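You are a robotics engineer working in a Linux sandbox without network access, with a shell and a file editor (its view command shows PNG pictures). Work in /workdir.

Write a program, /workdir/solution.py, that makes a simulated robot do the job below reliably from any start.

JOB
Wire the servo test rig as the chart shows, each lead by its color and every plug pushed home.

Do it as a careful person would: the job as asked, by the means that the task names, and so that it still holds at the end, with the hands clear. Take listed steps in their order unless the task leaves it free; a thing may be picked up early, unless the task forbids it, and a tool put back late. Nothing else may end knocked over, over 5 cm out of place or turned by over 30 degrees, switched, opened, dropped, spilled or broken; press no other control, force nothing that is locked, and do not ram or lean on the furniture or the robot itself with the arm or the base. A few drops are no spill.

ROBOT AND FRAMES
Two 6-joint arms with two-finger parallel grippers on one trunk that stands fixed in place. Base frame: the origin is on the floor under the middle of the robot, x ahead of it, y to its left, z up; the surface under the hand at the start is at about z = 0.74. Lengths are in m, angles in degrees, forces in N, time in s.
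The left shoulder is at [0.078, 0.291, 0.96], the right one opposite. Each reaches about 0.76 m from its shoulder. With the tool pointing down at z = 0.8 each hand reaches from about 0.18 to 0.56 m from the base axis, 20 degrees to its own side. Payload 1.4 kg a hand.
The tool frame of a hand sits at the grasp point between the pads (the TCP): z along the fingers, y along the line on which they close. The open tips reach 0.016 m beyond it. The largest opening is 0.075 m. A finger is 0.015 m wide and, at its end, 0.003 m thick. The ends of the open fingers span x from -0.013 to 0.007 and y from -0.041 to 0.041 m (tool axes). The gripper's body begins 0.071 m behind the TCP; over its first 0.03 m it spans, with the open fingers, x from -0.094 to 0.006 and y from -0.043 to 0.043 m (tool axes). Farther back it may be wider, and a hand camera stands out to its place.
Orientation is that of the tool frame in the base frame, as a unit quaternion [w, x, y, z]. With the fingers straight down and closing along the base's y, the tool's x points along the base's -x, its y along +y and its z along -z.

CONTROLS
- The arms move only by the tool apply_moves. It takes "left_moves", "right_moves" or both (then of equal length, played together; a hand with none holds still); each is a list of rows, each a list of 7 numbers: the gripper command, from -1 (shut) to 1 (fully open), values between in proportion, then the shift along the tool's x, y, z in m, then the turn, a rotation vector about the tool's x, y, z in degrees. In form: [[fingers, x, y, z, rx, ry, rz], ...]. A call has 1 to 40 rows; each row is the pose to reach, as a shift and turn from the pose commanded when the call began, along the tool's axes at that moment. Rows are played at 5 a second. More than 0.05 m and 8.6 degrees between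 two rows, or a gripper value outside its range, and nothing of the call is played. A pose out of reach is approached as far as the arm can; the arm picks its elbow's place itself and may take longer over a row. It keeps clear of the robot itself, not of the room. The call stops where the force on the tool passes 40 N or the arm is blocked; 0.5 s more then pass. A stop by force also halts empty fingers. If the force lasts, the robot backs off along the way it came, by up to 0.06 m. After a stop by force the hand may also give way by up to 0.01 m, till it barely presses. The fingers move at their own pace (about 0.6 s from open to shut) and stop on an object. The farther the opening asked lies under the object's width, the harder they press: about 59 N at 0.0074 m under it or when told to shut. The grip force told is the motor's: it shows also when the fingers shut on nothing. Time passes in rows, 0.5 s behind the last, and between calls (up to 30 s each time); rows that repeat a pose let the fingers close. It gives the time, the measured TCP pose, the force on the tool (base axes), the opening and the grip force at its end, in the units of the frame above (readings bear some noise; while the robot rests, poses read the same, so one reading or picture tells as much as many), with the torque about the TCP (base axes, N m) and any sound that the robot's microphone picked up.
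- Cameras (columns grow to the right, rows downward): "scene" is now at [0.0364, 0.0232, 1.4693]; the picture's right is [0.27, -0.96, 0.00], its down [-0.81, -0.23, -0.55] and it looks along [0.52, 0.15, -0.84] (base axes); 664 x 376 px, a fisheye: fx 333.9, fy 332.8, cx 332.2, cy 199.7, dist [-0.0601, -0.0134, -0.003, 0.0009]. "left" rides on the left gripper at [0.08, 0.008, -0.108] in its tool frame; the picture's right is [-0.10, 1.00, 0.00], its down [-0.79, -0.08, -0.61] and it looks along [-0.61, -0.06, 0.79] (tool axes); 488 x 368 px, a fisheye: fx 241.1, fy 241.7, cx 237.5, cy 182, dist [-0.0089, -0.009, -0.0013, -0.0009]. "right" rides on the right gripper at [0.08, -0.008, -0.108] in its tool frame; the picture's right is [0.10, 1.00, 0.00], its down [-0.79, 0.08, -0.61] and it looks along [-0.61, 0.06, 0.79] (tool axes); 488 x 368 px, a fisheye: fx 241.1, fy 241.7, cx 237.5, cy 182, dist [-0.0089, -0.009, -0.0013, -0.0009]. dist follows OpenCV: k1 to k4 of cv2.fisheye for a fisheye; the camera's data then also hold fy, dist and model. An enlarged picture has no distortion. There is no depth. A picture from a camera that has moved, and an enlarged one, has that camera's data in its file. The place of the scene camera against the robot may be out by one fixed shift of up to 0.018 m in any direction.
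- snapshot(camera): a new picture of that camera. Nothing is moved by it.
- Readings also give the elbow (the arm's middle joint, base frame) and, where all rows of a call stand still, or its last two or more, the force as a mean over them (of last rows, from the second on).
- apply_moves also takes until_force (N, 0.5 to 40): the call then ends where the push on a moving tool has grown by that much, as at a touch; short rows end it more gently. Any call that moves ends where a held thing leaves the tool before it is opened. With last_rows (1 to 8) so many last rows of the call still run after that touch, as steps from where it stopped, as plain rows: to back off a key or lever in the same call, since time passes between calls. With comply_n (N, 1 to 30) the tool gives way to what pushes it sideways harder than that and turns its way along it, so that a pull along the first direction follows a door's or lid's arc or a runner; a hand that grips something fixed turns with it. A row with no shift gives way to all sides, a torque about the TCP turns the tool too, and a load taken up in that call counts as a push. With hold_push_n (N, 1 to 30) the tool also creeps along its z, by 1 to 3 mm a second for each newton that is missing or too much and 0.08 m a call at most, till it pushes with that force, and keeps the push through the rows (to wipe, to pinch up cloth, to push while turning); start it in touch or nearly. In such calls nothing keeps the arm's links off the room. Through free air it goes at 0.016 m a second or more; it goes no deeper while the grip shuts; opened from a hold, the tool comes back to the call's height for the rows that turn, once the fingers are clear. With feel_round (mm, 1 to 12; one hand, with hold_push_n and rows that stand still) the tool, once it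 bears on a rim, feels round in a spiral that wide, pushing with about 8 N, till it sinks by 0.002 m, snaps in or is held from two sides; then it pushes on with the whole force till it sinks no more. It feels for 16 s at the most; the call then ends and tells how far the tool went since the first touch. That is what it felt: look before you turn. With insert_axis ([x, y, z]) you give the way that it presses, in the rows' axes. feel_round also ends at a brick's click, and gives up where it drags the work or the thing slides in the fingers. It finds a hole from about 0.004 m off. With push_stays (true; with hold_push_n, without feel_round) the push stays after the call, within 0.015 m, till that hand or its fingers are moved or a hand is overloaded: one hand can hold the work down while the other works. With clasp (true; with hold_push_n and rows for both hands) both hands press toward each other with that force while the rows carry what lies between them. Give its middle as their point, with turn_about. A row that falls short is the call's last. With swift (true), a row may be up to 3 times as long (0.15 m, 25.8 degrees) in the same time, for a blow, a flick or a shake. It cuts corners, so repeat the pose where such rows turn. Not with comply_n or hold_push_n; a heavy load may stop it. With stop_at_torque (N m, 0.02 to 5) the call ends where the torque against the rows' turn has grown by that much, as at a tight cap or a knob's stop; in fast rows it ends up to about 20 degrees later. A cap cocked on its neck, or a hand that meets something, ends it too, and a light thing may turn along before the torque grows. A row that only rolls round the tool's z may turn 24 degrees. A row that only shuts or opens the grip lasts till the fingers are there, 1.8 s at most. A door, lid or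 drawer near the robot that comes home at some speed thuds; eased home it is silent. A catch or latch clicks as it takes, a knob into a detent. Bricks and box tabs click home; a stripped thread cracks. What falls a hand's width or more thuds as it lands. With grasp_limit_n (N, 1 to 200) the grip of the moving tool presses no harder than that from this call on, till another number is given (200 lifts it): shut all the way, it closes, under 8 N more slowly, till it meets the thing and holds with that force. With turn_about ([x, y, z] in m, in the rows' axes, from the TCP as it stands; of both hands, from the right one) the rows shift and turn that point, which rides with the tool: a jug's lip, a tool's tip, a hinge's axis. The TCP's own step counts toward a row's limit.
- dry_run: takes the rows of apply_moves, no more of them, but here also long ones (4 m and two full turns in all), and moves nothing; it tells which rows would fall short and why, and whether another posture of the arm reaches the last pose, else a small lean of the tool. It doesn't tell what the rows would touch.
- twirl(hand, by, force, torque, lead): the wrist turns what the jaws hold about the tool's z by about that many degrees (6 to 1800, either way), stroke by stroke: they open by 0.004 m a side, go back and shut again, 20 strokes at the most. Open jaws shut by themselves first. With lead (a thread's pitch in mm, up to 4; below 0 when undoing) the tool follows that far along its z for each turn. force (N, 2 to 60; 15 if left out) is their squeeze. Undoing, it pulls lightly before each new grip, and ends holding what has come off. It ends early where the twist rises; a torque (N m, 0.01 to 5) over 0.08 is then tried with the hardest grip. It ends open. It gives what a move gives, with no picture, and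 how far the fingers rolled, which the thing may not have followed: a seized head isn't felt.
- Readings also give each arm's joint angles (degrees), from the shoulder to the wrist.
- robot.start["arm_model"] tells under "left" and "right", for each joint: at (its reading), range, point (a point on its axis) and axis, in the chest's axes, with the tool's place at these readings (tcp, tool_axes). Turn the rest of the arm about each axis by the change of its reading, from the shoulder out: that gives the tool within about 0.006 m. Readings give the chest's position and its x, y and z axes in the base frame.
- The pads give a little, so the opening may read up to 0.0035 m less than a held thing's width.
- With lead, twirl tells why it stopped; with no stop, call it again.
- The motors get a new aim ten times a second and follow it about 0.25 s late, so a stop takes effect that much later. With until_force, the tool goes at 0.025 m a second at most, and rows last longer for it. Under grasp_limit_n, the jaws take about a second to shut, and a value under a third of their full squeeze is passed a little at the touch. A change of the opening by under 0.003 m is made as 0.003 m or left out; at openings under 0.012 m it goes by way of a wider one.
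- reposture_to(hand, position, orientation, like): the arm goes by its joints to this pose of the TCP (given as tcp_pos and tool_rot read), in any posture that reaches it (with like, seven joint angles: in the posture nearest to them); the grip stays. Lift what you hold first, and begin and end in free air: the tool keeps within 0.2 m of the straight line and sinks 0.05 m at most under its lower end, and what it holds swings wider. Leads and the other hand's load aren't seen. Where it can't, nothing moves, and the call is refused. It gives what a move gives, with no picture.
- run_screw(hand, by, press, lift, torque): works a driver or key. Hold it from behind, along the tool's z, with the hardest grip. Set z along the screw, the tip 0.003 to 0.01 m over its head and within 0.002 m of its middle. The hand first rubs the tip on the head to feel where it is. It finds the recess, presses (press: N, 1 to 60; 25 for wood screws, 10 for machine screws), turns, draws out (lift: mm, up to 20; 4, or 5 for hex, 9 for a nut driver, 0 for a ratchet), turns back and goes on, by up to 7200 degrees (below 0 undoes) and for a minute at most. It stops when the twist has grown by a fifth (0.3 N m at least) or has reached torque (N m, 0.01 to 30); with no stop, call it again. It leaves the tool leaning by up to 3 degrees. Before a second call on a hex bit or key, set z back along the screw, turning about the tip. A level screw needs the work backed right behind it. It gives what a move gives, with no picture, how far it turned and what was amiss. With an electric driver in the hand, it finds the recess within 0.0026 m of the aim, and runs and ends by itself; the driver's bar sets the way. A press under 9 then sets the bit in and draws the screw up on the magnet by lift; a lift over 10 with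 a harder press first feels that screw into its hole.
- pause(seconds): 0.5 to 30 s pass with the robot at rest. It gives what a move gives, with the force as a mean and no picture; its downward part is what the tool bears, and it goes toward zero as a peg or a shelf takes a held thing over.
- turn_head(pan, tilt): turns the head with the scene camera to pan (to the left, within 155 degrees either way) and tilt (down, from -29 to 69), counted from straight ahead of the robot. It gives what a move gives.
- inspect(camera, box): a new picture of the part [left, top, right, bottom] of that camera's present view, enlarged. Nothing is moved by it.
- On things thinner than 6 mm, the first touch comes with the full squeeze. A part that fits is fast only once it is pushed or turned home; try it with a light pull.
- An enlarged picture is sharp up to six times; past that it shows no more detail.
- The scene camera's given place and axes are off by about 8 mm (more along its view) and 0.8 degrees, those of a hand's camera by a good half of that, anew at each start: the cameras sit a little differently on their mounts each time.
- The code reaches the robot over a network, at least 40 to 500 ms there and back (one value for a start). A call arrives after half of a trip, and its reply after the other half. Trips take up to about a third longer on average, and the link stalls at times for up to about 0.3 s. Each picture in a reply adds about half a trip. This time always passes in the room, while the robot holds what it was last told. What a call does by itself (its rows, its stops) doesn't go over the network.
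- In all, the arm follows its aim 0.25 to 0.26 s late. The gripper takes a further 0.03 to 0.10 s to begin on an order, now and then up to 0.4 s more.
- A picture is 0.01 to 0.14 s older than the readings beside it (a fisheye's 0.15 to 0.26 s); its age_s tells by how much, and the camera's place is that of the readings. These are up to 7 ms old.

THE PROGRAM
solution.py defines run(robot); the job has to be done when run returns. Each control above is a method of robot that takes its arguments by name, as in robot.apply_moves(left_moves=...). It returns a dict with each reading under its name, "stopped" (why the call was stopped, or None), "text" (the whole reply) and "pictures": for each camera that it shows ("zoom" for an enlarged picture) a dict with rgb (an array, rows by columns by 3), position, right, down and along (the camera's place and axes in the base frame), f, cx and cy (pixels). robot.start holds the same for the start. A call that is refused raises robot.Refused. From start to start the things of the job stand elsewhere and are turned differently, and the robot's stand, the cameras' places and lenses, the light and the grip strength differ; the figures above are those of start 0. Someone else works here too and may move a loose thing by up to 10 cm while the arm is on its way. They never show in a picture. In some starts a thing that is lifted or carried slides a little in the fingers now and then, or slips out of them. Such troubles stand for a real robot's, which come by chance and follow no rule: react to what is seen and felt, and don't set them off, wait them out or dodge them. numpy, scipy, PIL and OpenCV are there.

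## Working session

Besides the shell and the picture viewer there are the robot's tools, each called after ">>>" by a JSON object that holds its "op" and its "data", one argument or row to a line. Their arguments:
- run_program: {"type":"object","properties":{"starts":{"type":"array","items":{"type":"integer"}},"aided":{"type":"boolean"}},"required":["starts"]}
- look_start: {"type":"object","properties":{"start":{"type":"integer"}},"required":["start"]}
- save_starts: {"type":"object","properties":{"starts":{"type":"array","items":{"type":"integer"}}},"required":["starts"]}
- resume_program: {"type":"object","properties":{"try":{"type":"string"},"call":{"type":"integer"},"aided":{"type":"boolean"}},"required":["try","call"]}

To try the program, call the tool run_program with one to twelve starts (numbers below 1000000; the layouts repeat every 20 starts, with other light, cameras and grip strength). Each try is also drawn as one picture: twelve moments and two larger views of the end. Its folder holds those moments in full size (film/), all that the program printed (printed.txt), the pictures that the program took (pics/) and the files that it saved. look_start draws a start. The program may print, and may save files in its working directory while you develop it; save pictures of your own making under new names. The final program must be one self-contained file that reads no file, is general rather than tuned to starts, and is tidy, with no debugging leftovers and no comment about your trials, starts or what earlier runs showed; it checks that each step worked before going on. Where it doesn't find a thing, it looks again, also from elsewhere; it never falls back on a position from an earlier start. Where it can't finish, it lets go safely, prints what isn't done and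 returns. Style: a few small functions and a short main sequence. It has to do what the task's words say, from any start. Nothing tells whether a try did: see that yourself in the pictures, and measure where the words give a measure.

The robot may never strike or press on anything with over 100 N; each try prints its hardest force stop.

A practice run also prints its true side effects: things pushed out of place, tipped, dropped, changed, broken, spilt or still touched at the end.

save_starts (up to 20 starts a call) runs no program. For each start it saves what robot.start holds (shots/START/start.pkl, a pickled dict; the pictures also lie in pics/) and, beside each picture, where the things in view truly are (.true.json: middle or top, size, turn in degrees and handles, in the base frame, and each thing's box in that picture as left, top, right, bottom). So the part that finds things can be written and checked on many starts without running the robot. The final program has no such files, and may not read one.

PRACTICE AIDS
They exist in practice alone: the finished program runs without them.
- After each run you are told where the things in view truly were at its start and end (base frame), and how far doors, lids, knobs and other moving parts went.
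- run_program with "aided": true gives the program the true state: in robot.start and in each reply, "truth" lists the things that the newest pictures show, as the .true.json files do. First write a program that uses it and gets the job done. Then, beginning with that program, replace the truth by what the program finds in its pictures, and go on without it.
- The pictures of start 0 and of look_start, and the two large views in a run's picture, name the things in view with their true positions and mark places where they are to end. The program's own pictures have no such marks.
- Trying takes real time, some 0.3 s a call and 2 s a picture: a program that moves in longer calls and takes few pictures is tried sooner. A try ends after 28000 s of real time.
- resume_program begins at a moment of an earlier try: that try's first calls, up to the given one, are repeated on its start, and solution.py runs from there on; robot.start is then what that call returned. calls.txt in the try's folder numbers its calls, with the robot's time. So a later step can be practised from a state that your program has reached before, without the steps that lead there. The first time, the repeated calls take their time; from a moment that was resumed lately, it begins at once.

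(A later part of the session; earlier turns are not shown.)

```bash
cd /workdir && cat src/a_base.py src/b_arm.py
```

```text
"""Wire the servo test rig: six leads, each into its two sockets as the chart shows."""
from collections import Counter, namedtuple
from contextlib import contextmanager, suppress
from functools import cache, partial
from itertools import product, takewhile

import cv2
import numpy as np
from numpy.linalg import inv, norm
from scipy.ndimage import distance_transform_edt, gaussian_filter1d, maximum_filter
from scipy.optimize import least_squares
from scipy.spatial.transform import Rotation

# The rig's frame: origin in the middle of the row of sockets, x into the devices, y left, z up.
TABLE_Z, TABLE_EDGE = 0.74, -0.29
SOCKET_Z = 0.776
DEVICE_TOP = 0.07
SOCKET_Y = 0.3425 - np.cumsum([0, 71, 48, 81, 85, 50, 50, 71, 48, 62, 48, 71]) / 1000
BARREL, FLAT, BLOCK = (0.0035, 0.0035), (0.00695, 0.00315), (0.00685, 0.0048)
HOLES = [BARREL] * 3 + [FLAT, BARREL, FLAT] + [BLOCK] * 6      # half width, half height
PLATE = (0.012, 0.010)
POWER_OUT, STOP_IN, STOP_OUT, FORCE_DATA, MOTOR_POWER, MOTOR_SENSOR, MOTOR_BUS, \
    SHOULDER_IN, SHOULDER_OUT, ELBOW_IN, ELBOW_OUT, WRIST_IN = range(12)
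CHART = {"red": (POWER_OUT, STOP_IN), "orange": (STOP_OUT, MOTOR_POWER),
         "white": (FORCE_DATA, MOTOR_SENSOR), "blue": (MOTOR_BUS, SHOULDER_IN),
         "green": (SHOULDER_OUT, ELBOW_IN), "yellow": (ELBOW_OUT, WRIST_IN)}
COLOUR_OF = {socket: colour for colour, sockets in CHART.items() for socket in sockets}

# A plug's frame: origin in the middle of its body, x towards its pin, z up.
BODY_LENGTH, BODY_HEIGHT, SLEEVE_LENGTH = 0.030, 0.014, 0.011
ROUNDING, SLEEVE_RADII = 0.0026, (0.0043, 0.0028)
BODY_WIDTH = dict(red=0.014, orange=0.014, white=0.017, blue=0.017, green=0.017, yellow=0.017)
PIN_LENGTH = dict(red=0.009, orange=0.009, white=0.008, blue=0.012, green=0.012, yellow=0.012)

LYING_Z = TABLE_Z + BODY_HEIGHT / 2
# A finger's sections in the tool's frame: z, x of its front, thickness.
FINGER = [(0.016, -0.0038, 0.003), (0.003, -0.0153, 0.0053), (-0.009, -0.023, 0.0075), (-0.07, -0.07, 0.036)]
FINGER_BACK = 0.007
FULL_OPENING = 0.075


class Setback(Exception):
    """A step did not work. Once the weights add up to 3, it is no use while things lie as they do."""

    def __init__(self, reason, weight=1):
        super().__init__(reason)
        self.weight = weight


# ---------------------------------------------------------------- poses

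def pose(rot, pos):
    out = np.eye(4)
    out[:3, :3], out[:3, 3] = rot, pos
    return out


def step(x=0.0, y=0.0, z=0.0, rx=0.0, ry=0.0, rz=0.0):
    """The pose of a shift and a rotation vector."""
    return pose(cv2.Rodrigues(np.array([rx, ry, rz], float))[0], (x, y, z))


def as_step(t):
    return np.r_[t[:3, 3], Rotation.from_matrix(t[:3, :3]).as_rotvec()]


def transform(t, points):
    return np.asarray(points) @ t[:3, :3].T + t[:3, 3]


def apart(a, b):
    return norm(a[:3, 3] - b[:3, 3])


def heading(t):
    return np.arctan2(t[1, 0], t[0, 0])


def leaning(degrees):
    """The tool pointing down, leant forward."""
    return step(ry=np.pi - np.radians(degrees))


def grid(a, b):
    return np.meshgrid(a, b, indexing="ij")


def lattice(frame, reach, pitch):
    """Shifts on a grid that reaches so far along the frame's axes."""
    ranges = [np.arange(-r, r + pitch / 2, pitch) for r in reach]
    return np.stack(np.meshgrid(*ranges), -1).reshape(-1, 3) @ frame[:3, :3].T


def minimised(misses, x, scale):
    """The values near x with the least squared misses."""
    return x + scale * least_squares(lambda v: misses(x + scale * v), 0 * x, max_nfev=20).x


def softened(misses):
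    """Large misses count little."""
    return np.sign(misses) * np.sqrt(np.log1p(misses ** 2))


# ---------------------------------------------------------------- arms

class Arm:
    """One arm. Poses are true ones: the readings are corrected by the joints' learnt zero errors."""
    JOINTS, ELBOW, WRIST = [0, 1, 3, 4, 5, 6], 2, 3
    FRICTION = np.radians([0.45, 1.2, 1.0, 1.3, 0.8, 0.8])     # how far each joint trails its aim
    STIFFNESS = np.array([80, 80, 80, 10, 10, 10])            # N m / rad
    MARGINS = np.radians([[4, 4], [4, 4], [20, 6], [6, 4], [10, 10], [4, 4]])
    PARKED = np.radians([-80, 0, 95, 55, 90, 0])

    def __init__(self, robot, side):
        self.robot, self.side = robot, side
        model, chest = robot.start["arm_model"][side], np.array(robot.start["chest position"])
        self.q0 = np.radians(model["at"])[self.JOINTS]
        self.limits = np.radians(model["range"])[self.JOINTS] + self.MARGINS * (1, -1)
        self.pivots = np.array(model["point"])[self.JOINTS] + chest
        self.axes = np.array([a / norm(a) for a in np.array(model["axis"])[self.JOINTS]])
        self.tool0 = pose(Rotation.from_matrix(np.transpose(model["tool_axes"])).as_matrix(),
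                          model["tcp"] + chest)
        self.zero_error, self.extra_lead = np.zeros(6), np.zeros((2, 6))
        self.opening, self.hold, self.table, self.snapped = FULL_OPENING, None, None, False
        self.read(robot.start)
        self.q_aim = self.q
        self.mount = inv(self.tool) @ camera_pose(robot.start["pictures"][side])

    def forward(self, q):
        """The tool's pose and Jacobian at these joint angles."""
        t, pivots, axes = np.eye(4), [], []
        for pivot, axis, angle in zip(self.pivots, self.axes, q - self.q0):
            pivots.append(transform(t, pivot))
            axes.append(t[:3, :3] @ axis)
            rot = cv2.Rodrigues(axis * angle)[0]
            t = t @ pose(rot, pivot - rot @ pivot)
        t = t @ self.tool0
        return t, np.c_[np.cross(axes, t[:3, 3] - pivots), axes].T

    def inverse(self, goal, q):
        """The joint angles near q that give this pose, or None."""
        for _ in range(25):
            t, jac = self.forward(q)
            error = np.r_[goal[:3, 3] - t[:3, 3], as_step(goal @ inv(t))[3:]]
            if norm(error) < 2e-5:
                return q
            change = np.linalg.solve(jac.T @ jac + 1e-5 * np.eye(6), jac.T @ error)
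            q = q + change * min(1, 0.4 / abs(change).max())
        return None

    def bearing(self, place):
        """The direction of a place as seen from the shoulder."""
        x, y = place[:2, 3] - self.pivots[0, :2]
        return np.arctan2(y, x)

    def solve(self, goal):
        """The motor angles for a true pose, or None if it is out of reach."""
        q = self.inverse(goal, np.r_[self.bearing(goal) * self.axes[0, 2], np.radians([35, 105, 25, 90, 0])])
        if q is None:
            return None
        q = q - self.zero_error
        x, y, z = transform(self.forward(q)[0], (0, 0, -0.19))          # the wrist keeps off the trunk
        cramped = x < 0.225 and abs(y) < 0.5 and (z < 1.0 or q[self.ELBOW] > 2.5)
        return None if cramped or np.any((q < self.limits[:, 0]) | (q > self.limits[:, 1])) else q

    def reaches(self, *goals):
        return all(self.solve(goal) is not None for goal in goals)

    def joints_for(self, goal):
        q = self.solve(goal)
        if q is None:
            raise Setback("out of reach", 2)
        return q

    def read(self, reply):
        w, *xyz = reply[self.side + "_tool_rot"]
        measured = pose(Rotation.from_quat([*xyz, w]).as_matrix(), reply[self.side + "_tcp_pos"])
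        coarse = np.radians(reply[self.side + "_joint angles"])[self.JOINTS]
        fine = self.inverse(measured, coarse)
        self.q = coarse if fine is None else fine
        self.width = reply[self.side + "_grip_width"]
        self.snapped |= any(line.startswith("heard") and "snap" in line for line in reply["text"].splitlines())
        self.reply = reply  # DEV

    def call(self, control, **arguments):
        try:
            reply = control(**arguments)
        except self.robot.Refused as refusal:
            raise Setback(str(refusal))
        self.read(reply)
        return reply

    @property
    def tool(self):
        return self.forward(self.q + self.zero_error)[0]

    def between(self, a, b):
        """Motor angles from a on to b, no farther apart than two rows may be."""
        change = as_step(inv(self.forward(a)[0]) @ self.forward(b)[0])
        if norm(change[:3]) < 0.045 and norm(change[3:]) < 0.125 and abs(b - a).max() < 0.2:
            return [b]
        return self.between(a, (a + b) / 2) + self.between((a + b) / 2, b)

    def play(self, path):
        """Send motor angles as rows."""
        fingers = 2 * self.opening / FULL_OPENING - 1
        path = [q for a, b in zip([self.q_aim, *path], path) for q in self.between(a, b)]
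        while path:
            back = inv(self.forward(self.q_aim)[0])
            steps = takewhile(lambda s: norm(s[3:]) < 1.8, (as_step(back @ self.forward(q)[0]) for q in path[:40]))
            rows = [[fingers, *s[:3].tolist(), *np.degrees(s[3:]).tolist()] for s in steps]
            reply = self.call(self.robot.apply_moves, **{self.side + "_moves": rows})
            self.q_aim, path = self.q if reply["stopped"] else path[len(rows) - 1], path[len(rows):]
            dev_move(self)  # DEV
            if reply["stopped"]:
                raise Setback(reply["stopped"])
            if "out of reach" in reply["text"]:
                self.posture(self.q)
                raise Setback("out of reach", 2)

    def route(self, goals, stride):
        """Motor angles through these poses, in straight lines where the arm can."""
        path, last = [], self.forward(self.q_aim + self.zero_error)[0]
        for goal in goals:
            shift, turn = goal[:3, 3] - last[:3, 3], as_step(inv(last) @ goal)[3:]
            count = int(max(norm(shift) / stride, norm(turn) / 0.11)) + 1
            path += [self.solve(step(*shift * share) @ last @ step(0, 0, 0, *turn * share))
                     for share in np.arange(1, count + 1) / count]
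            last = goal
        return [q for q in path[:-1] if q is not None] + [self.joints_for(last)]

    def move(self, *goals, stride=0.035):
        path = [self.q] + self.route(goals, stride)
        self.play(path[1:] + [path[-1] + 0.7 * self.FRICTION * np.tanh((path[-1] - path[-2]) / 0.005)])

    def glide(self, *goals, stride=0.025):
        """A move smoothed over the six rows that a hanging lead takes for a swing, so that it hangs still."""
        path = self.route(goals, stride)
        path = [self.q_aim] * 5 + path + path[-1:] * 5
        self.play([np.mean(path[row:row + 6], axis=0) for row in range(len(path) - 5)])

    def approach(self, want, back):
        """Come to these motor angles from want + back, each joint one way and led by its friction."""
        falls = back > 0.002
        way, leads = np.where(falls, -1, 1), (np.int32(falls), np.arange(6))
        end = want + way * self.FRICTION + self.extra_lead[leads]
        start = end - way * (np.maximum(abs(back), self.FRICTION) + 2 * self.FRICTION)
        self.play([(self.q_aim + start) / 2, start, start,
                   *(start + (end - start) * share for share in (0.35, 0.6, 0.75, 0.87, 0.95, 1))])
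        dev_approach(self, want, way, back)  # DEV
        self.extra_lead[leads] += 0.4 * np.clip(want - self.q, -0.015, 0.015)
        self.extra_lead = np.clip(self.extra_lead, -0.03, 0.03)

    def posture(self, q):
        """Go to these motor angles, whatever the arm was last told."""
        goal = self.forward(q)[0]
        reply = self.call(self.robot.reposture_to, hand=self.side, position=goal[:3, 3].tolist(),
                          orientation=np.roll(Rotation.from_matrix(goal[:3, :3]).as_quat(), 1).tolist(),
                          like=np.insert(np.degrees(q), 2, 0).tolist())
        self.q_aim = self.q if reply["stopped"] else q
        dev_move(self)  # DEV

    def park(self):
        """Swing out of the scene camera's way; tells whether the arm got there."""
        try:
            self.posture(self.PARKED)
        except Setback:
            with suppress(Setback):
                self.play([np.r_[self.q[0], self.PARKED[1:]], self.PARKED])
        return abs(self.q - self.PARKED).max() < 0.2

    def grip(self, opening):
        """Let the joints go slack where they stand, and set the fingers."""
        self.opening = opening
        self.play([self.q] * 3)

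    def look(self, point, half_angle):
        """A picture from the hand's camera, once the arm is at rest."""
        self.call(self.robot.pause, seconds=0.5)
        camera = self.tool @ self.mount
        view = View(zoom(self.robot, self.side, camera, point, half_angle), camera, self.table)
        view.q, view.tool, view.width = self.q, self.tool, self.width
        dev_view(self, view)  # DEV
        return view
```

```bash
cd /workdir && cat src/c_view.py src/d_cal.py
```

```text
# ---------------------------------------------------------------- pictures

def camera_pose(picture):
    axes = np.transpose([picture["right"], picture["down"], picture["along"]])
    return pose(Rotation.from_matrix(axes).as_matrix(), picture["position"])


class View:
    """An enlarged (undistorted) picture with its camera's pose."""

    def __init__(self, picture, camera, table):
        self.rgb = picture["rgb"].astype(np.float32)
        self.f, self.centre = picture["f"], np.array([picture["cx"], picture["cy"]])
        self.camera, self.table = camera, table

    def project(self, frame, points):
        p = transform(inv(self.camera) @ frame, points)
        return p[..., :2] / np.maximum(p[..., 2:], 1e-3) * self.f + self.centre

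    def sample(self, image, frame, points):
        """The image's values at these points; NaN outside of it."""
        uv = self.project(frame, points).reshape(len(points), -1, 2).astype(np.float32)
        values = cv2.remap(image, uv, None, cv2.INTER_LINEAR, borderValue=(np.nan,) * 4)
        return values.reshape(points.shape[:-1] + image.shape[2:])

    def outline(self, frame, solids):
        """How much of each pixel these convex solids cover."""
        mask = np.zeros(self.rgb.shape[:2], np.uint8)
        for corners in solids:
            hull = cv2.convexHull((self.project(frame, corners) * 16).clip(-1e6, 1e6).astype(np.int32))
            cv2.fillConvexPoly(mask, hull, 1, cv2.LINE_8, 4)
        return mask


def zoom(robot, name, camera, point, half_angle):
    """An enlarged picture round a point, from a camera with this pose."""
    lens = robot.start["pictures"][name]
    x, y, z = transform(inv(camera), point)
    ray = np.array([x, y]) * np.arctan2(np.hypot(x, y), z) / np.hypot(x, y)
    middle, half = ray * lens["f"] + (lens["cx"], lens["cy"]), np.radians(half_angle) * lens["f"]
    size = np.array(lens["rgb"].shape[1::-1])
    middle = np.clip(middle, half, size - half)
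    return robot.inspect(camera=name, box=[int(v) for v in (*middle - half, *middle + half)])["pictures"]["zoom"]


def table_colour(views, rig):
    x, y = grid(np.arange(-0.28, -0.04, 0.004), np.arange(-0.5, 0.5, 0.004))
    points = np.dstack([x, y, 0 * x + TABLE_Z - SOCKET_Z])
    return np.nanpercentile([view.sample(view.rgb, rig, points) for view in views], 60, axis=(0, 1, 2))


def finger_solids(width):
    """Both fingers as convex pieces in the tool's frame."""
    rings = [[(x, y, z) for x in (front, FINGER_BACK) for y in (width / 2, width / 2 + thick)]
             for z, front, thick in FINGER]
    return [np.array(a + b) * (1, side, 1) for a, b in zip(rings, rings[1:]) for side in (1, -1)]


# ---------------------------------------------------------------- finding the rig

def rig_edges():
    """Short pieces of the plates' and holes' outlines: middle, way from light to dark, half length, socket."""
    pieces = []
    for socket, (y, hole) in enumerate(zip(SOCKET_Y, HOLES)):
        for axis in (0, 1):
            along, half = np.eye(3)[2 - axis], PLATE[1 - axis] / 2 - 0.001
            for out in (np.eye(3)[1 + axis], -np.eye(3)[1 + axis]):
                pieces += [((0, y, 0) + out * PLATE[axis] + along * s, out, half, socket) for s in (-half, half)]
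                pieces.append(((0, y, 0) + out * hole[axis], -out,
                               0.0007 if hole == BARREL else hole[1 - axis] - 0.001, socket))
    return [np.array(column) for column in zip(*pieces)]


EDGES = rig_edges()


def match_plates(view, rig, guesses, reach, hidden=None):
    """Slide the pattern of plates over the picture; gives the best of the guesses, shifted to fit."""
    n = int(reach * 1000)
    z, y = grid(np.arange(-14 - n, 15 + n) / 1000, np.arange(-360 - n, 361 + n) / 1000)
    pattern = np.zeros(y.shape, np.float32)
    for middle, hole in zip(SOCKET_Y, HOLES):
        for (w, h), value in ((np.add(PLATE, 0.003), -1), (PLATE, 1), (hole, -1)):
            pattern[(abs(y - middle) < w) & (abs(z) < h)] = value
    pattern[pattern > 0] = (pattern < 0).sum() / (pattern > 0).sum()
    light = np.log(view.rgb.min(2) + 12)
    if hidden is not None:
        light[hidden > 0] = np.nan
    best = (-np.inf, rig)
    for guess in guesses:
        front = view.sample(light, rig @ guess, np.dstack([0 * y, y, z]))
        known = np.isfinite(front).astype(np.float32)
        front = np.nan_to_num(front)
        front = np.clip(front - cv2.blur(front, (15, 15)) / (cv2.blur(known, (15, 15)) + 1e-3), -0.25, 0.25)
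        score = cv2.matchTemplate(front * known, pattern[n:-n, n:-n], cv2.TM_CCORR)
        _, top, _, (col, row) = cv2.minMaxLoc(score)
        if top > best[0]:
            best = (top, rig @ guess @ step(0, (col - n) / 1000, (row - n) / 1000))
    return best[1]


def find_edges(view, rig, reach, hidden):
    """For each piece of outline: whether it shows, and how far off it lies."""
    middle, out, half, socket = EDGES
    across = np.arange(-reach - 0.0006, reach + 0.00061, 0.0001)
    along = np.cross(out, (1, 0, 0))[:, None] * half[:, None, None] * np.linspace(-1, 1, 9)[:, None]
    points = (middle[:, None] + out[:, None] * across[:, None])[:, :, None] + along[:, None]
    rgb = view.sample(view.rgb, rig, points)
    light = np.where(np.isin(socket, (STOP_IN, STOP_OUT))[:, None, None], rgb[..., 2], rgb[..., 0])
    seen = np.isfinite(light).all((1, 2))
    if hidden is not None:
        seen &= view.sample(hidden.astype(np.float32), rig, points[:, len(across) // 2]).sum(1) == 0
    light = np.nan_to_num(light)
    fall = -7.5 * gaussian_filter1d(light, 3, axis=1, order=1) / (light.max((1, 2), keepdims=True) + 12)
    fall = np.sort(fall, axis=2)[:, :, :7].mean(2)
    peak = fall[:, 6:-6].argmax(1) + 6
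    before, top, after = (fall[np.arange(len(fall)), peak + k] for k in (-1, 0, 1))
    offset = across[peak] + 0.00005 * (before - after) / np.minimum(before - 2 * top + after, -1e-9)
    return seen & (top > 0.03) & (top >= before) & (top >= after), offset


def fit_rig(view, rig, doubt, reaches, hidden=None):
    """The rig's pose that fits the plates' edges, and the number of edges that agree with it.
    doubt: how far off the given pose may be, in metres and radians."""
    middle, out = EDGES[:2]
    pivot = step(y=np.clip((inv(rig) @ view.camera)[1, 3], -0.34, 0.34))
    spread = np.r_[np.repeat(doubt, 3), 0.0002]

    def moved(x):
        return rig @ pivot @ step(*x[:6]) @ inv(pivot)

    def misses(x):
        back = inv(moved(x))
        eye = transform(back, view.camera[:3, 3])
        rays = transform(back, found) - eye
        return ((eye - rays * eye[0] / rays[:, :1] - middle[seen]) * out[seen]).sum(1) - x[6]

    x = np.zeros(7)
    for reach in reaches:
        seen, offset = find_edges(view, moved(x), reach, hidden)
        found = transform(moved(x), (middle + out * offset[:, None])[seen])
        x = minimised(lambda v: softened(np.r_[misses(v) * 5 / reach, v / spread]), x, spread)
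    dev_print('   rig fit', view.n, (abs(misses(x)) < reach / 3).sum(), seen.sum(), 'med %.3f bias %.2f' % (np.median([*abs(misses(x)), 0]) * 1000, x[6] * 1000), x[:6] * U)  # DEV
    return moved(x), int((abs(misses(x)) < reach / 3).sum())


def sight_rig(view, rig, reach, hidden, least):
    """The rig's pose in a hand camera's view, sought so far round the given one; None if too few edges show."""
    pivot = step(y=(inv(rig) @ view.camera)[1, 3])
    guesses = [pivot @ step(x=x, rx=roll) @ inv(pivot)
               for x in np.arange(-reach, reach + 0.001, 0.005) for roll in np.linspace(-3, 3, 7) * reach]
    rig = match_plates(view, rig, guesses, reach + 0.005, hidden)
    rig, count = fit_rig(view, rig, (reach / 2, 2 * reach), (0.004, 0.003, 0.002, 0.001, 0.001), hidden)
    return rig if count >= least else None


def locate_rig(view):
    """The rig's pose in the scene camera's view, starting from the blue motor controller; and how many edges agree."""
    x, y = grid(np.arange(0.4, 0.75, 0.002), np.arange(-0.35, 0.55, 0.002))
    top = np.nan_to_num(view.sample(view.rgb, np.eye(4), np.dstack([x, y, 0 * x + SOCKET_Z + 0.025])))
    blue = np.float32((top[..., 2] > 1.5 * top[..., 0] + 5) & (top[..., 2] > 1.15 * top[..., 1]))
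    _, _, _, (col, row) = cv2.minMaxLoc(cv2.GaussianBlur(cv2.blur(blue, (80, 35)), (0, 0), 3))
    rig = step(x[row, col] - 0.025, y[row, col] - SOCKET_Y[MOTOR_SENSOR], SOCKET_Z)
    for shares, turns in ((np.arange(-0.08, 0.081, 0.008), np.arange(-10, 10.1, 0.5)),
                          (np.arange(-0.03, 0.031, 0.003), np.arange(-2, 2.1, 0.25))):
        ray = inv(rig)[:3, :3] @ (rig[:3, 3] - view.camera[:3, 3])
        guesses = [step(*ray * share, rz=turn) for share in shares for turn in np.radians(turns)]
        rig = match_plates(view, rig, guesses, 0.035)
        rig, count = fit_rig(view, rig, (0.02, 0.015), (0.005, 0.004, 0.003, 0.002))
    return rig, count


# ---------------------------------------------------------------- calibration

def find_fingertips(arm, views):
    """Correct the camera's place on the hand by where the ends of the two dark fingers show."""
    (z0, front0, thick0), (z1, front1, thick1) = FINGER[:2]
    corners = np.array([(FINGER_BACK, thick1, z1), (FINGER_BACK, thick0, z0), (FINGER_BACK, 0, z0),
                        (front0, 0, z0), (front1, 0, z1)]) + (0, views[0].width / 2, 0)
    rim, out = [], []
    for side, k, share in product((1, -1), range(4), np.linspace(0.15, 0.85, 6)):
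        a, b = corners[k:k + 2] * (1, side, 1)
        rim.append(a + share * (b - a))
        normal = side * np.cross(rim[-1] - arm.mount[:3, 3], b - a)
        out.append(normal / norm(normal))
    lights = [np.log(cv2.GaussianBlur(view.rgb[..., 0], (0, 0), 0.8) + 8) for view in views]
    shift = np.zeros(3)
    for reach, pitch, probe in ((0.02, 0.0015, 0.001), (0.003, 0.0005, 0.0005), (0.001, 0.0002, 0.0003)):
        shifts = shift + lattice(np.eye(4), (reach,) * 3, pitch)
        pairs = np.r_[rim + probe * np.array(out), rim - probe * np.array(out)] - shifts[:, None]
        contrast = np.mean([np.subtract(*np.split(view.sample(light, view.tool, pairs), 2, axis=1)).clip(-0.2, 0.6)
                            for view, light in zip(views, lights)], axis=0)
        shift = shifts[np.nan_to_num(contrast).mean(1).argmax()]
    dev_print('   mount shift', shift * 1000, np.nanmax(contrast.mean(1)))  # DEV
    arm.mount = step(*shift) @ arm.mount


def learn_errors(arms, sightings, rig):
    """The joints' zero errors and the rig's pose that explain all sightings of the rig."""
    def unpack(x):
        return step(x[0], x[1], SOCKET_Z, rz=x[2]), dict(zip(arms, x[3:].reshape(-1, 6)))

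    def misses(x):
        place, zero = unpack(x)
        out = [x[3:] / np.tile(np.radians([0.7, 0.7, 0.7, 2.5, 2.5, 2.5]), len(arms))]
        for arm, q, seen in sightings:
            pivot = step(y=inv(seen)[1, 3])
            camera = arm.forward(q + zero[arm])[0] @ arm.mount
            out.append(as_step(inv(place @ pivot) @ camera @ seen @ pivot) / np.repeat([0.001, 0.01], 3))
        return np.concatenate(out)

    first = np.r_[rig[:2, 3], heading(rig), np.concatenate([arm.zero_error for arm in arms])]
    result = least_squares(misses, first, loss="soft_l1", max_nfev=20)
    rig, zero = unpack(result.x)
    for arm in arms:
        arm.zero_error = zero[arm]
    if len(sightings) > 6: dev_print('   learnt', rig[:3, 3] * 1000, np.degrees(heading(rig)), np.degrees(result.x[3:]).round(1), '\n', result.fun[6 * len(arms):].reshape(-1, 6).round(1))  # DEV
    return rig


def calibrate(arms, rig):
    """Let each hand look at the rig from several sides; gives the rig's pose as the arms find it."""
    sightings = []
    for arm, side in zip(arms, (1, -1)):
        views, inner, outer = [], side * 0.06, np.clip(rig[1, 3] + side * 0.25, -0.3, 0.4)
        for x, y, z, turn, lean in ((-0.12, outer, 0.06, 0, 25), (-0.13, outer, 0.05, 0.4, 15),
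                                    (-0.13, outer, 0.05, -0.4, 15), (-0.19, inner, 0.08, 0, 18),
                                    (-0.12, inner, 0.05, 0, 28)):
            goal = step(rig[0, 3] + x, y, SOCKET_Z + z, rz=turn) @ leaning(lean)
            with suppress(Setback):
                arm.move(*([] if views else [step(z=0.08) @ goal]), goal)
            views.append(arm.look(arm.tool[:3, 3], 36))
        with suppress(Setback):
            arm.move(step(z=0.08) @ goal)
        arm.park()
        find_fingertips(arm, views)
        for view in views:
            view.camera = arm.forward(view.q + arm.zero_error)[0] @ arm.mount
            view.tool = view.camera @ inv(arm.mount)
            hidden = cv2.dilate(view.outline(view.tool, finger_solids(view.width)), np.ones((7, 7)))
            seen = sight_rig(view, rig, 0.02 if arm.zero_error.any() else 0.04, hidden, 12)
            if seen is not None:
                sightings.append((arm, view.q, inv(view.camera) @ seen))
                rig = learn_errors(arms, sightings, rig)
        arm.table = table_colour(views, rig)
    return rig
```

```bash
cd /workdir && cat src/e_plug.py src/f_site.py
```

```text
# ---------------------------------------------------------------- finding plugs

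# How things show against the table's colour; the last two shades are those of glaring light.
SHADES = [("table", (1, 1, 1), 0), ("red", (0.84, 0.36, 0.41), 0), ("white", (0.46, 0.55, 0.70), 0),
          ("blue", (0.19, 0.40, 0.89), 0), ("green", (0.30, 0.79, 0.53), 0),
          ("orange", (0.81, 0.54, 0.25), 0), ("orange", (0.85, 0.50, 0.13), 0),
          ("yellow", (0.64, 0.67, 0.34), 0), ("yellow", (0.73, 0.67, 0.12), 0),
          ("orange", (0.70, 0.585, 0.41), 2), ("yellow", (0.54, 0.69, 0.48), 2)]


def likeness(rgb, table, colour):
    """From 0 to 1, how much each pixel has a lead's colour."""
    relative = (rgb + 1) / table
    level = norm(relative, axis=-1)
    off = np.array([norm(relative / level[..., None] - hue / norm(hue), axis=-1) + np.maximum(least - level, 0)
                    for _, hue, least in SHADES])
    own = np.array([name == colour for name, _, _ in SHADES])
    margin = off[~own].min(0) - off[own].min(0)
    dimmest = 1.1 if colour == "white" else 0.2
    return np.float32(np.clip(0.5 + margin / 0.12, 0, 1) * np.clip(2 * level / dimmest - 1.5, 0, 1))


def layers(view, colour):
    """What plugs are sought in: the likeness to their colour, then the picture with its shadows lifted."""
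    rgb = cv2.GaussianBlur(view.rgb, (0, 0), 0.8)
    return np.dstack([likeness(rgb, view.table, colour), np.sqrt(rgb + 4)])


@cache
def plug_lines(colour):
    """A plug as rounded lines: the body's edges, then the sleeve. Gives points, directions, radii."""
    half = np.array([BODY_LENGTH, BODY_WIDTH[colour], BODY_HEIGHT]) / 2 - ROUNDING
    lines = []
    for axis, count in enumerate((6, 7, 4)):
        for signs in ((1, 1), (1, -1), (-1, 1), (-1, -1)):
            for share in np.linspace(-1, 1, 2 * count + 1)[1::2]:
                lines.append((np.insert(np.float64(signs), axis, share) * half, np.eye(3)[axis], ROUNDING))
    for share in (0.3, 0.5, 0.7, 0.85):
        point = np.array([-BODY_LENGTH / 2 - share * SLEEVE_LENGTH, 0, 0])
        radius = np.interp(share, (0, 1), SLEEVE_RADII)
        lines += [(point, np.eye(3)[0] * way, radius) for way in (1, -1)]
    return [np.array(column) for column in zip(*lines)]


def plug_outline(view, plug, colour):
    """The lines that bound the plug in this view, with their outward normals, in the plug's frame."""
    point, along, radius = plug_lines(colour)
    eye = transform(inv(plug), view.camera[:3, 3])
    out = np.cross(along, point - eye)
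    out /= norm(out, axis=1, keepdims=True)
    body = radius == ROUNDING
    out[body & ((out * point).sum(1) < 0)] *= -1
    bounds = (out @ point[body].T).max(1) < (out * point).sum(1) + 1e-6
    uv = view.project(plug, point + out * (radius[:, None] + 0.0005))
    cable = view.project(plug, [(-BODY_LENGTH / 2 - s, 0, 0) for s in np.linspace(0, 0.025, 11)])
    sleeve = norm(uv[:, None] - cable, axis=2).min(1) < 0.0045 * view.f / norm(eye)
    hull = cv2.convexHull(view.project(plug, point[body]).astype(np.float32))
    apart = np.array([-cv2.pointPolygonTest(hull, tuple(p), True) for p in uv]) > 0.0025 * view.f / norm(eye)
    keep = np.where(body, bounds & ~sleeve, apart)
    return point[keep], along[keep], radius[keep], out[keep]


def match_plug(view, image, colour, guesses, shifts, probe):
    """The best of these poses, each under all shifts, and how well its outline parts plug from ground."""
    best = (guesses[0], -1)
    for guess in guesses:
        point, _, radius, out = plug_outline(view, guess, colour)
        rim = point + out * radius[:, None]
        pairs = transform(guess, np.r_[rim - probe * out, rim + probe * out]) + shifts[:, None]
        contrast = np.nan_to_num(np.subtract(*np.split(view.sample(image, np.eye(4), pairs), 2, axis=1)))
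        parted = 0.6 * contrast[..., 0] + 0.4 * np.tanh(norm(contrast[..., 1:], axis=2) / 2)
        score = np.average(parted, axis=1, weights=1 + (radius != ROUNDING))
        if score.max() > best[1]:
            best = (step(*shifts[score.argmax()]) @ guess, score.max())
    return best


def fit_plug(view, image, colour, plug, prior, doubt, reaches=(0.0015, 0.001, 0.0007)):
    """The plug's pose that fits the edges round this one, and the share of its outline that shows.
    doubt: how far it may lie from the prior pose, along and about the prior's axes."""
    spread, eye = np.array(doubt), view.camera[:3, 3]

    def misses(x):
        back = inv(prior @ step(*x))
        normal = np.cross(along, transform(back, found) - transform(back, eye))
        normal *= np.sign((normal * out).sum(1, keepdims=True)) / norm(normal, axis=1, keepdims=True)
        return ((transform(back, eye) - point) * normal).sum(1) - radius

    x = as_step(inv(prior) @ plug)
    for reach in reaches:
        point, along, radius, out = plug_outline(view, plug, colour)
        across = np.arange(-reach - 0.001, reach + 0.00101, 0.0001)
        points = point[:, None] + out[:, None] * (radius[:, None] + across)[..., None]
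        strip = points[:, :, None] + along[:, None, None] * np.linspace(-0.001, 0.001, 5)[:, None]
        like = np.nan_to_num(view.sample(image, plug, strip)[..., 0]).mean(2)
        light = np.nan_to_num(view.sample(view.rgb, plug, strip)).mean(2)
        slope = norm(gaussian_filter1d(light, 2.5, axis=1, order=1), axis=2)[:, 10:-10]
        level = gaussian_filter1d(norm(light, axis=2), 6, axis=1)[:, 10:-10] + 10
        edge = slope / level * np.maximum(like[:, 3:-17] - like[:, 17:-3] + 0.4, 0)
        peak = edge.argmax(1)
        seen = (edge.max(1) > 0.005) & (peak > 0) & (peak < edge.shape[1] - 1)
        peak = (slope * (abs(np.arange(slope.shape[1]) - peak[:, None]) <= 4)).argmax(1)
        found = transform(plug, points[np.arange(len(peak)), peak + 10][seen])
        point, along, radius, out = point[seen], along[seen], radius[seen], out[seen]
        x = minimised(lambda v: softened(np.r_[misses(v) * 4 / reach, v / spread]), x, spread)
        plug = prior @ step(*x)
    view.dev = dict(found=found, miss=misses(x), x=x, radius=radius, point=point, out=out)  # DEV
    return plug, (abs(misses(x)) < reach / 2).sum() / len(seen)


def unrolled(plug):
    return step(*plug[:3, 3], rz=heading(plug)) @ step(ry=-np.arcsin(plug[2, 0]))


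def rough_plug(view, image, colour, plug, reach, turn):
    """The plug moved along the table, and turned by so many degrees at most, to where it matches best."""
    guesses = [step(*plug[:3, 3], rz=a) @ step(*-plug[:3, 3]) @ plug for a in np.radians(np.arange(-turn, turn + 1, 6))]
    shifts = lattice(step(rz=heading(plug)), (reach, reach, 0), reach / 15)
    return match_plug(view, image, colour, guesses, shifts, reach / 15 + 0.0005)[0]


def fine_plug(view, image, colour, rough, slants, slack):
    """The fit to the best of these rolls and pitches of a rough pose, and its merit from 0 to 1."""
    guesses = [rough @ step(rz=turn) @ step(ry=pitch) @ step(rx=roll)
               for roll, pitch in np.radians(list(slants)) for turn in (-0.06, 0, 0.06)]
    shifts = lattice(step(rz=heading(rough)), (0.004, 0.003, 0.003), 0.001)
    guess, score = match_plug(view, image, colour, guesses, shifts, 0.001)
    prior = pose(guess[:3, :3], (*guess[:2, 3], rough[2, 3]))
    plug, share = fit_plug(view, image, colour, guess, prior, (0.005, 0.005, 0.002, slack, slack, 0.05))
    dev_plug(view, colour, plug, 'find%.2f' % slack, score, share)  # DEV
    return (score + share) / 2 - slack - 20 * max(rough[2, 3] - plug[2, 3] - 0.004, 0), plug


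def crossed(view, colour, plug, fast):
    """Whether another lead's cable runs over this plug, or one of the fast leads runs where the fingers go."""
    x, y = grid(np.arange(-0.02, 0.0151, 0.0005), np.array([-2, 0, 2, -11, 11, -13, 13, -15, 15]) / 1000)
    top = np.nan_to_num(view.sample(view.rgb, plug, np.dstack([x, y, 0 * x + BODY_HEIGHT / 2])))
    shares = {other: likeness(top, view.table, other).mean(0) for other in CHART if other != colour}
    return any(min(share[:3].mean(), share[3:5].max()) > 0.06 or other in fast and share[3:].mean() > 0.09
               for other, share in shares.items())


def find_plug(view, colour, plug):
    """The pose of a plug near this one, seen from above, and its merit. It may lie aslant on a cable, or on its side."""
    image = layers(view, colour)
    rough = rough_plug(view, image, colour, plug, 0.03, 24)
    rolls = range(-45, 46, 15) if BODY_WIDTH[colour] == BODY_HEIGHT else range(-75, 91, 15)
    merit, plug = max(fine_plug(view, image, colour, rough, [(0, 0)], 0.02),
                      fine_plug(view, image, colour, step(z=0.002) @ rough, product(rolls, range(-14, 15, 7)), 0.1),
                      key=lambda fit: fit[0])
    pitch, most = -np.arcsin(plug[2, 0]), max(plug[2, 3] - LYING_Z, 0) / (BODY_LENGTH / 2)
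    plug = step(*plug[:3, 3], rz=heading(plug)) @ step(ry=np.clip(pitch, -most, most)) @ inv(unrolled(plug)) @ plug
    dev_plug(view, colour, plug, 'chosen', merit, 0)  # DEV
    if merit < 0.52:
        raise Setback(f"the {colour} plug is not where it was", 2)
    return plug, merit


def refind_plug(view, colour, plug, height):
    """The pose of a plug that was found here just now, seen from close by."""
    image = layers(view, colour)
    rough = rough_plug(view, image, colour, step(z=height - plug[2, 3]) @ plug, 0.008, 6)
    merit, plug = fine_plug(view, image, colour, rough, [(0, 0)], 0.02)
    if merit < 0.35:
        raise Setback(f"the {colour} plug has moved")
    return plug


def held_edges(view, colour, plug, rise):
    """How sharp a held plug's front and rear outlines are, if they lie so far above this pose's."""
    def edge(way, columns):
        corner = way * np.array([BODY_LENGTH / 2 - ROUNDING, 0, BODY_HEIGHT / 2 - ROUNDING])
        x, _, z = transform(inv(plug), view.camera[:3, 3]) - corner
        up = np.array([z, 0, -x]) / np.hypot(x, z)
        points = corner + (way * ROUNDING + rise)[:, None, None] * up + np.outer(columns, (0, 1, 0))
        light = np.nan_to_num(view.sample(view.rgb, plug, points)).mean(1)
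        like = np.nan_to_num(view.sample(likeness(view.rgb, view.table, colour), plug, points)).mean(1)
        sharp = norm(gaussian_filter1d(light, 2, axis=0, order=1), axis=1) / (norm(light, axis=1) + 30)
        return sharp, -way * gaussian_filter1d(like, 5 if way > 0 else 8, order=1)

    sharp, coloured = edge(1, np.linspace(-0.004, 0.004, 17))
    front = np.maximum(sharp - gaussian_filter1d(sharp, 10), 0) * (0.3 + 25 * np.maximum(coloured, 0))
    if PIN_LENGTH[colour] > 0.01:                # the tip of a long pin shows just above the body's edge
        front *= 0.3 + 2 * maximum_filter(np.roll(front, -13), 7) / front.max()
    beside = BODY_WIDTH[colour] / 2 - np.linspace(0.002, 0.0035, 7)
    rear = [np.multiply(*edge(-1, columns)) for columns in (beside, -beside)]
    return np.maximum([front, 20 * np.max(rear, axis=0)], 0.001)


def nodding(angle):
    """A plug's turn about its rear lower edge, the pin going down."""
    heel = step(-BODY_LENGTH / 2, 0, -BODY_HEIGHT / 2)
    return heel @ step(ry=angle) @ inv(heel)


def find_hold(views, colour, hold):
    """The tool's pose in the frame of the plug that it holds. The plug's edges are those that all views share."""
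    rise = np.arange(-0.009, 0.009, 0.0001)
    edges = np.prod([held_edges(view, colour, view.tool @ inv(hold), rise) for view in views], axis=0)
    front, rear = rise[np.argmax(edges * np.exp(-(rise / 0.006) ** 2), axis=1)]
    x, _, z = (hold @ inv(views[0].tool) @ views[0].camera)[:3, 3]
    slide = step(*np.array([z, 0, -x]) * rear / np.hypot(x, z)) @ nodding((rear - front) / 0.023)
    for view in views: view.dev = dict(found=[]); dev_plug(view, colour, view.tool @ inv(hold) @ slide, 'hold', front * 1000, rear * 1000)  # DEV
    return inv(slide) @ hold


# ---------------------------------------------------------------- the workplace

Plug = namedtuple("Plug", "colour pose score")
HAND_POINTS = [(x, y * side, z) for side in (1, -1) for x, y, z in (
    (-0.004, 0, 0.016), (-0.004, 0.02, 0.016), (0.007, 0.025, -0.015), (-0.04, 0.03, -0.025),
    (-0.094, 0.043, -0.071), (0.006, 0.06, -0.071), (0.1, 0.03, -0.1))]


class Site:
    """The arms, the rig, and what the latest survey showed of the table."""
    MAP_X, MAP_Y = grid(np.arange(-0.31, -0.02, 0.002), np.arange(-0.62, 0.62, 0.002))
    MAP = np.dstack([MAP_X, MAP_Y, 0 * MAP_X + LYING_Z - SOCKET_Z])
    SCENE_Y = np.array([0.4, 0, -0.4])          # the middles of the scene camera's enlarged pictures

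    def __init__(self, robot):
        self.robot, self.arms = robot, [Arm(robot, "left"), Arm(robot, "right")]
        self.seated, self.wired, self.depths, self.loose = set(), set(), {}, []
        self.setbacks, self.resets, self.failures, self.begun = Counter(), Counter(), [], None
        for arm in self.arms:
            arm.park()
        for pan, tilt, least in ((8, 60, 95), (20, 56, 90), (-4, 56, 85), (8, 60, 60)):
            robot.turn_head(pan=pan, tilt=tilt)
            picture = robot.inspect(camera="scene", box=[140, 50, 520, 320])["pictures"]["zoom"]
            view = View(picture, camera_pose(picture), None)
            dev_view(None, view)  # DEV
            seen, count = locate_rig(view)
            if count >= least:
                break
        else:
            raise Setback("the rig does not show")
        self.table = table_colour([view], seen)
        self.rig = calibrate(self.arms, step(*seen[:2, 3], SOCKET_Z, rz=heading(seen)))
        self.camera = self.rig @ inv(seen) @ view.camera
        DEV['rig'] = self.rig  # DEV

    @property
    def undone(self):
        """The sockets whose plugs were not both heard to snap home and seen there."""
        return sorted(set(COLOUR_OF) - (self.wired & self.seated))

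    def forget(self, colour):
        """A lead has been laid out anew, so what failed with it before tells nothing now."""
        self.failures = [plug for plug in self.failures if plug.colour != colour]

    def local(self, place):
        """x and y in the rig's frame."""
        return (inv(self.rig) @ place)[:2, 3]

    def home(self, socket):
        """The pose of a plug that is home in this socket."""
        return self.rig @ step(-BODY_LENGTH / 2, SOCKET_Y[socket])

    def ends(self, colour):
        """The poses of this lead's plugs, loose or seated."""
        seated = [self.home(socket) for socket in CHART[colour] if socket in self.seated]
        return seated + [plug.pose for plug in self.loose if plug.colour == colour]

    def clears(self, tool):
        """Whether the hand keeps off the devices and the seated plugs at this pose."""
        x, y, z = transform(inv(self.rig) @ tool, HAND_POINTS).T
        on_plug = any(np.any((x > -0.058) & (abs(y - SOCKET_Y[socket]) < 0.014) & (z < 0.01)) for socket in self.seated)
        return np.all((x < -0.004) | (z > DEVICE_TOP)) and not on_plug

    @contextmanager
    def using(self, arm):
        """Whatever comes of the work, the arm ends empty and parked."""
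        try:
            yield
        finally:
            let_go(self, arm)

    def scene_views(self):
        middles = transform(self.rig, [(-0.15, y, -0.03) for y in self.SCENE_Y])
        return [View(zoom(self.robot, "scene", self.camera, middle, 17), self.camera, self.table) for middle in middles]

    def hand_views(self):
        views = []
        for arm, side in zip(self.arms, (1, -1)):
            for y in (0.58, 0.35, 0.12):
                goal = step(0.38, side * y, 0.9) @ leaning(20)
                with suppress(Setback):
                    arm.move(goal)
                views.append(arm.look(goal[:3, 3] - (0, 0, 0.16), 40))
            arm.park()
        return views

    def survey(self, views):
        """Find the plugs that sit in their sockets and the loose ones."""
        self.seated, self.loose, self.distance = set(), [], {}
        for view in views:  # DEV
            if not hasattr(view, 'n'): dev_view(None, view)  # DEV
        for colour, sockets in CHART.items():
            images = [(view, layers(view, colour)) for view in views]
            claims = [(plug.score, plug) for plug in self.find_lead(images, colour)]
            claims += [(self.seat(images, socket), socket) for socket in sockets]
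            dev_print('  ', colour, 'seats', DEV.pop('seats'), [(round(p.score, 2), *(self.local(p.pose) * 1000).round().astype(int).tolist(), round(np.degrees(heading(p.pose)))) for _, p in claims[:-2]])  # DEV
            for score, claim in sorted(claims, key=lambda claim: -claim[0])[:2]:        # a lead has two ends
                if isinstance(claim, Plug):
                    self.loose.append(claim)
                elif score > 0.5:
                    self.seated.add(claim)

    def seat(self, images, socket):
        """How sure it is that a plug sits in this socket. One that has crept out no longer counts as wired."""
        colour, home = COLOUR_OF[socket], self.home(socket)
        view, image = images[np.argmin(abs(self.SCENE_Y - SOCKET_Y[socket]))]
        shifts = lattice(self.rig, (0.008, 0.004, 0), 0.001) - 0.006 * self.rig[:3, 0]
        place, score = match_plug(view, image, colour, [home], shifts, 0.0018)
        DEV.setdefault('seats', []).append([round(float(score), 2)])  # DEV
        if socket not in self.wired or score < 0.45:
            return score - 0.1
        doubt = (0.003, 0.003, 0.0001, 0.01, 0.01, 0.05)
        depth = (inv(home) @ fit_plug(view, image, colour, place, place, doubt, (0.002, 0.0015, 0.001))[0])[0, 3]
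        DEV['seats'][-1].append(round(float(depth) * 1000, 1))  # DEV
        first = self.depths.setdefault(socket, np.clip(depth, -0.001, 0.0005))
        if first - depth > 0.0015 + 0.0001 * self.setbacks[colour]:
            dev_print('CREPT', colour, socket, depth * 1000)  # DEV
            self.wired.remove(socket)
            self.setbacks[colour] += 1
            del self.depths[socket]
        return score + 0.4

    def find_lead(self, images, colour):
        """Note how far every place on the table is from this lead; gives its plugs there, the clearest first."""
        found, plugs, lead = [], [], np.zeros(self.MAP_X.shape, bool)
        for view, image in images:
            top = np.nan_to_num(view.sample(image, self.rig, self.MAP)[..., 0])
            lead |= cv2.blur(top, (2, 2)) > 0.55
            blob = cv2.GaussianBlur(top, (0, 0), 2.5)
            peaks = np.argwhere((blob == maximum_filter(blob, 7)) & (blob > 0.5))
            for row, col in sorted(peaks, key=lambda peak: -blob[tuple(peak)])[:5]:
                found.append(self.plug_at(view, image, colour, self.MAP[row, col]))
        self.distance[colour] = distance_transform_edt(~lead) * 0.002
        for plug in sorted(found, key=lambda plug: -plug.score):
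            new = all(apart(plug.pose, other.pose) > 0.015 for other in plugs)
            ends = [self.local(plug.pose @ step(x=way * BODY_LENGTH / 2))[0] for way in (1, -1)]
            if new and plug.score > 0.6 and TABLE_EDGE < np.mean(ends) and max(ends) < 0:
                plugs.append(plug)
        return plugs

    def plug_at(self, view, image, colour, point):
        guesses = [self.rig @ step(*point, rz=turn) for turn in np.radians(np.arange(0, 360, 15))]
        guess, _ = match_plug(view, image, colour, guesses, lattice(self.rig, (0.009, 0.009, 0), 0.003), 0.003)
        guesses = [guess @ step(rz=turn + flip) for turn in np.radians(np.arange(-12, 13, 4)) for flip in (0, np.pi)]
        guess, score = match_plug(view, image, colour, guesses, lattice(self.rig, (0.005, 0.005, 0), 0.001), 0.0018)
        return Plug(colour, guess, float(score))

    def room(self, place, colours):
        """How far a plug here would lie from the leads of these colours."""
        x, y, _ = transform(inv(self.rig) @ place, [(along, 0, 0) for along in (-0.012, 0, 0.012)]).T
        cell = [np.clip(np.int32((value - axis[0]) / 0.002), 0, len(axis) - 1)
                for value, axis in ((x, self.MAP_X[:, 0]), (y, self.MAP_Y[0]))]
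        return min(self.distance[colour][tuple(cell)].min() for colour in colours)
```

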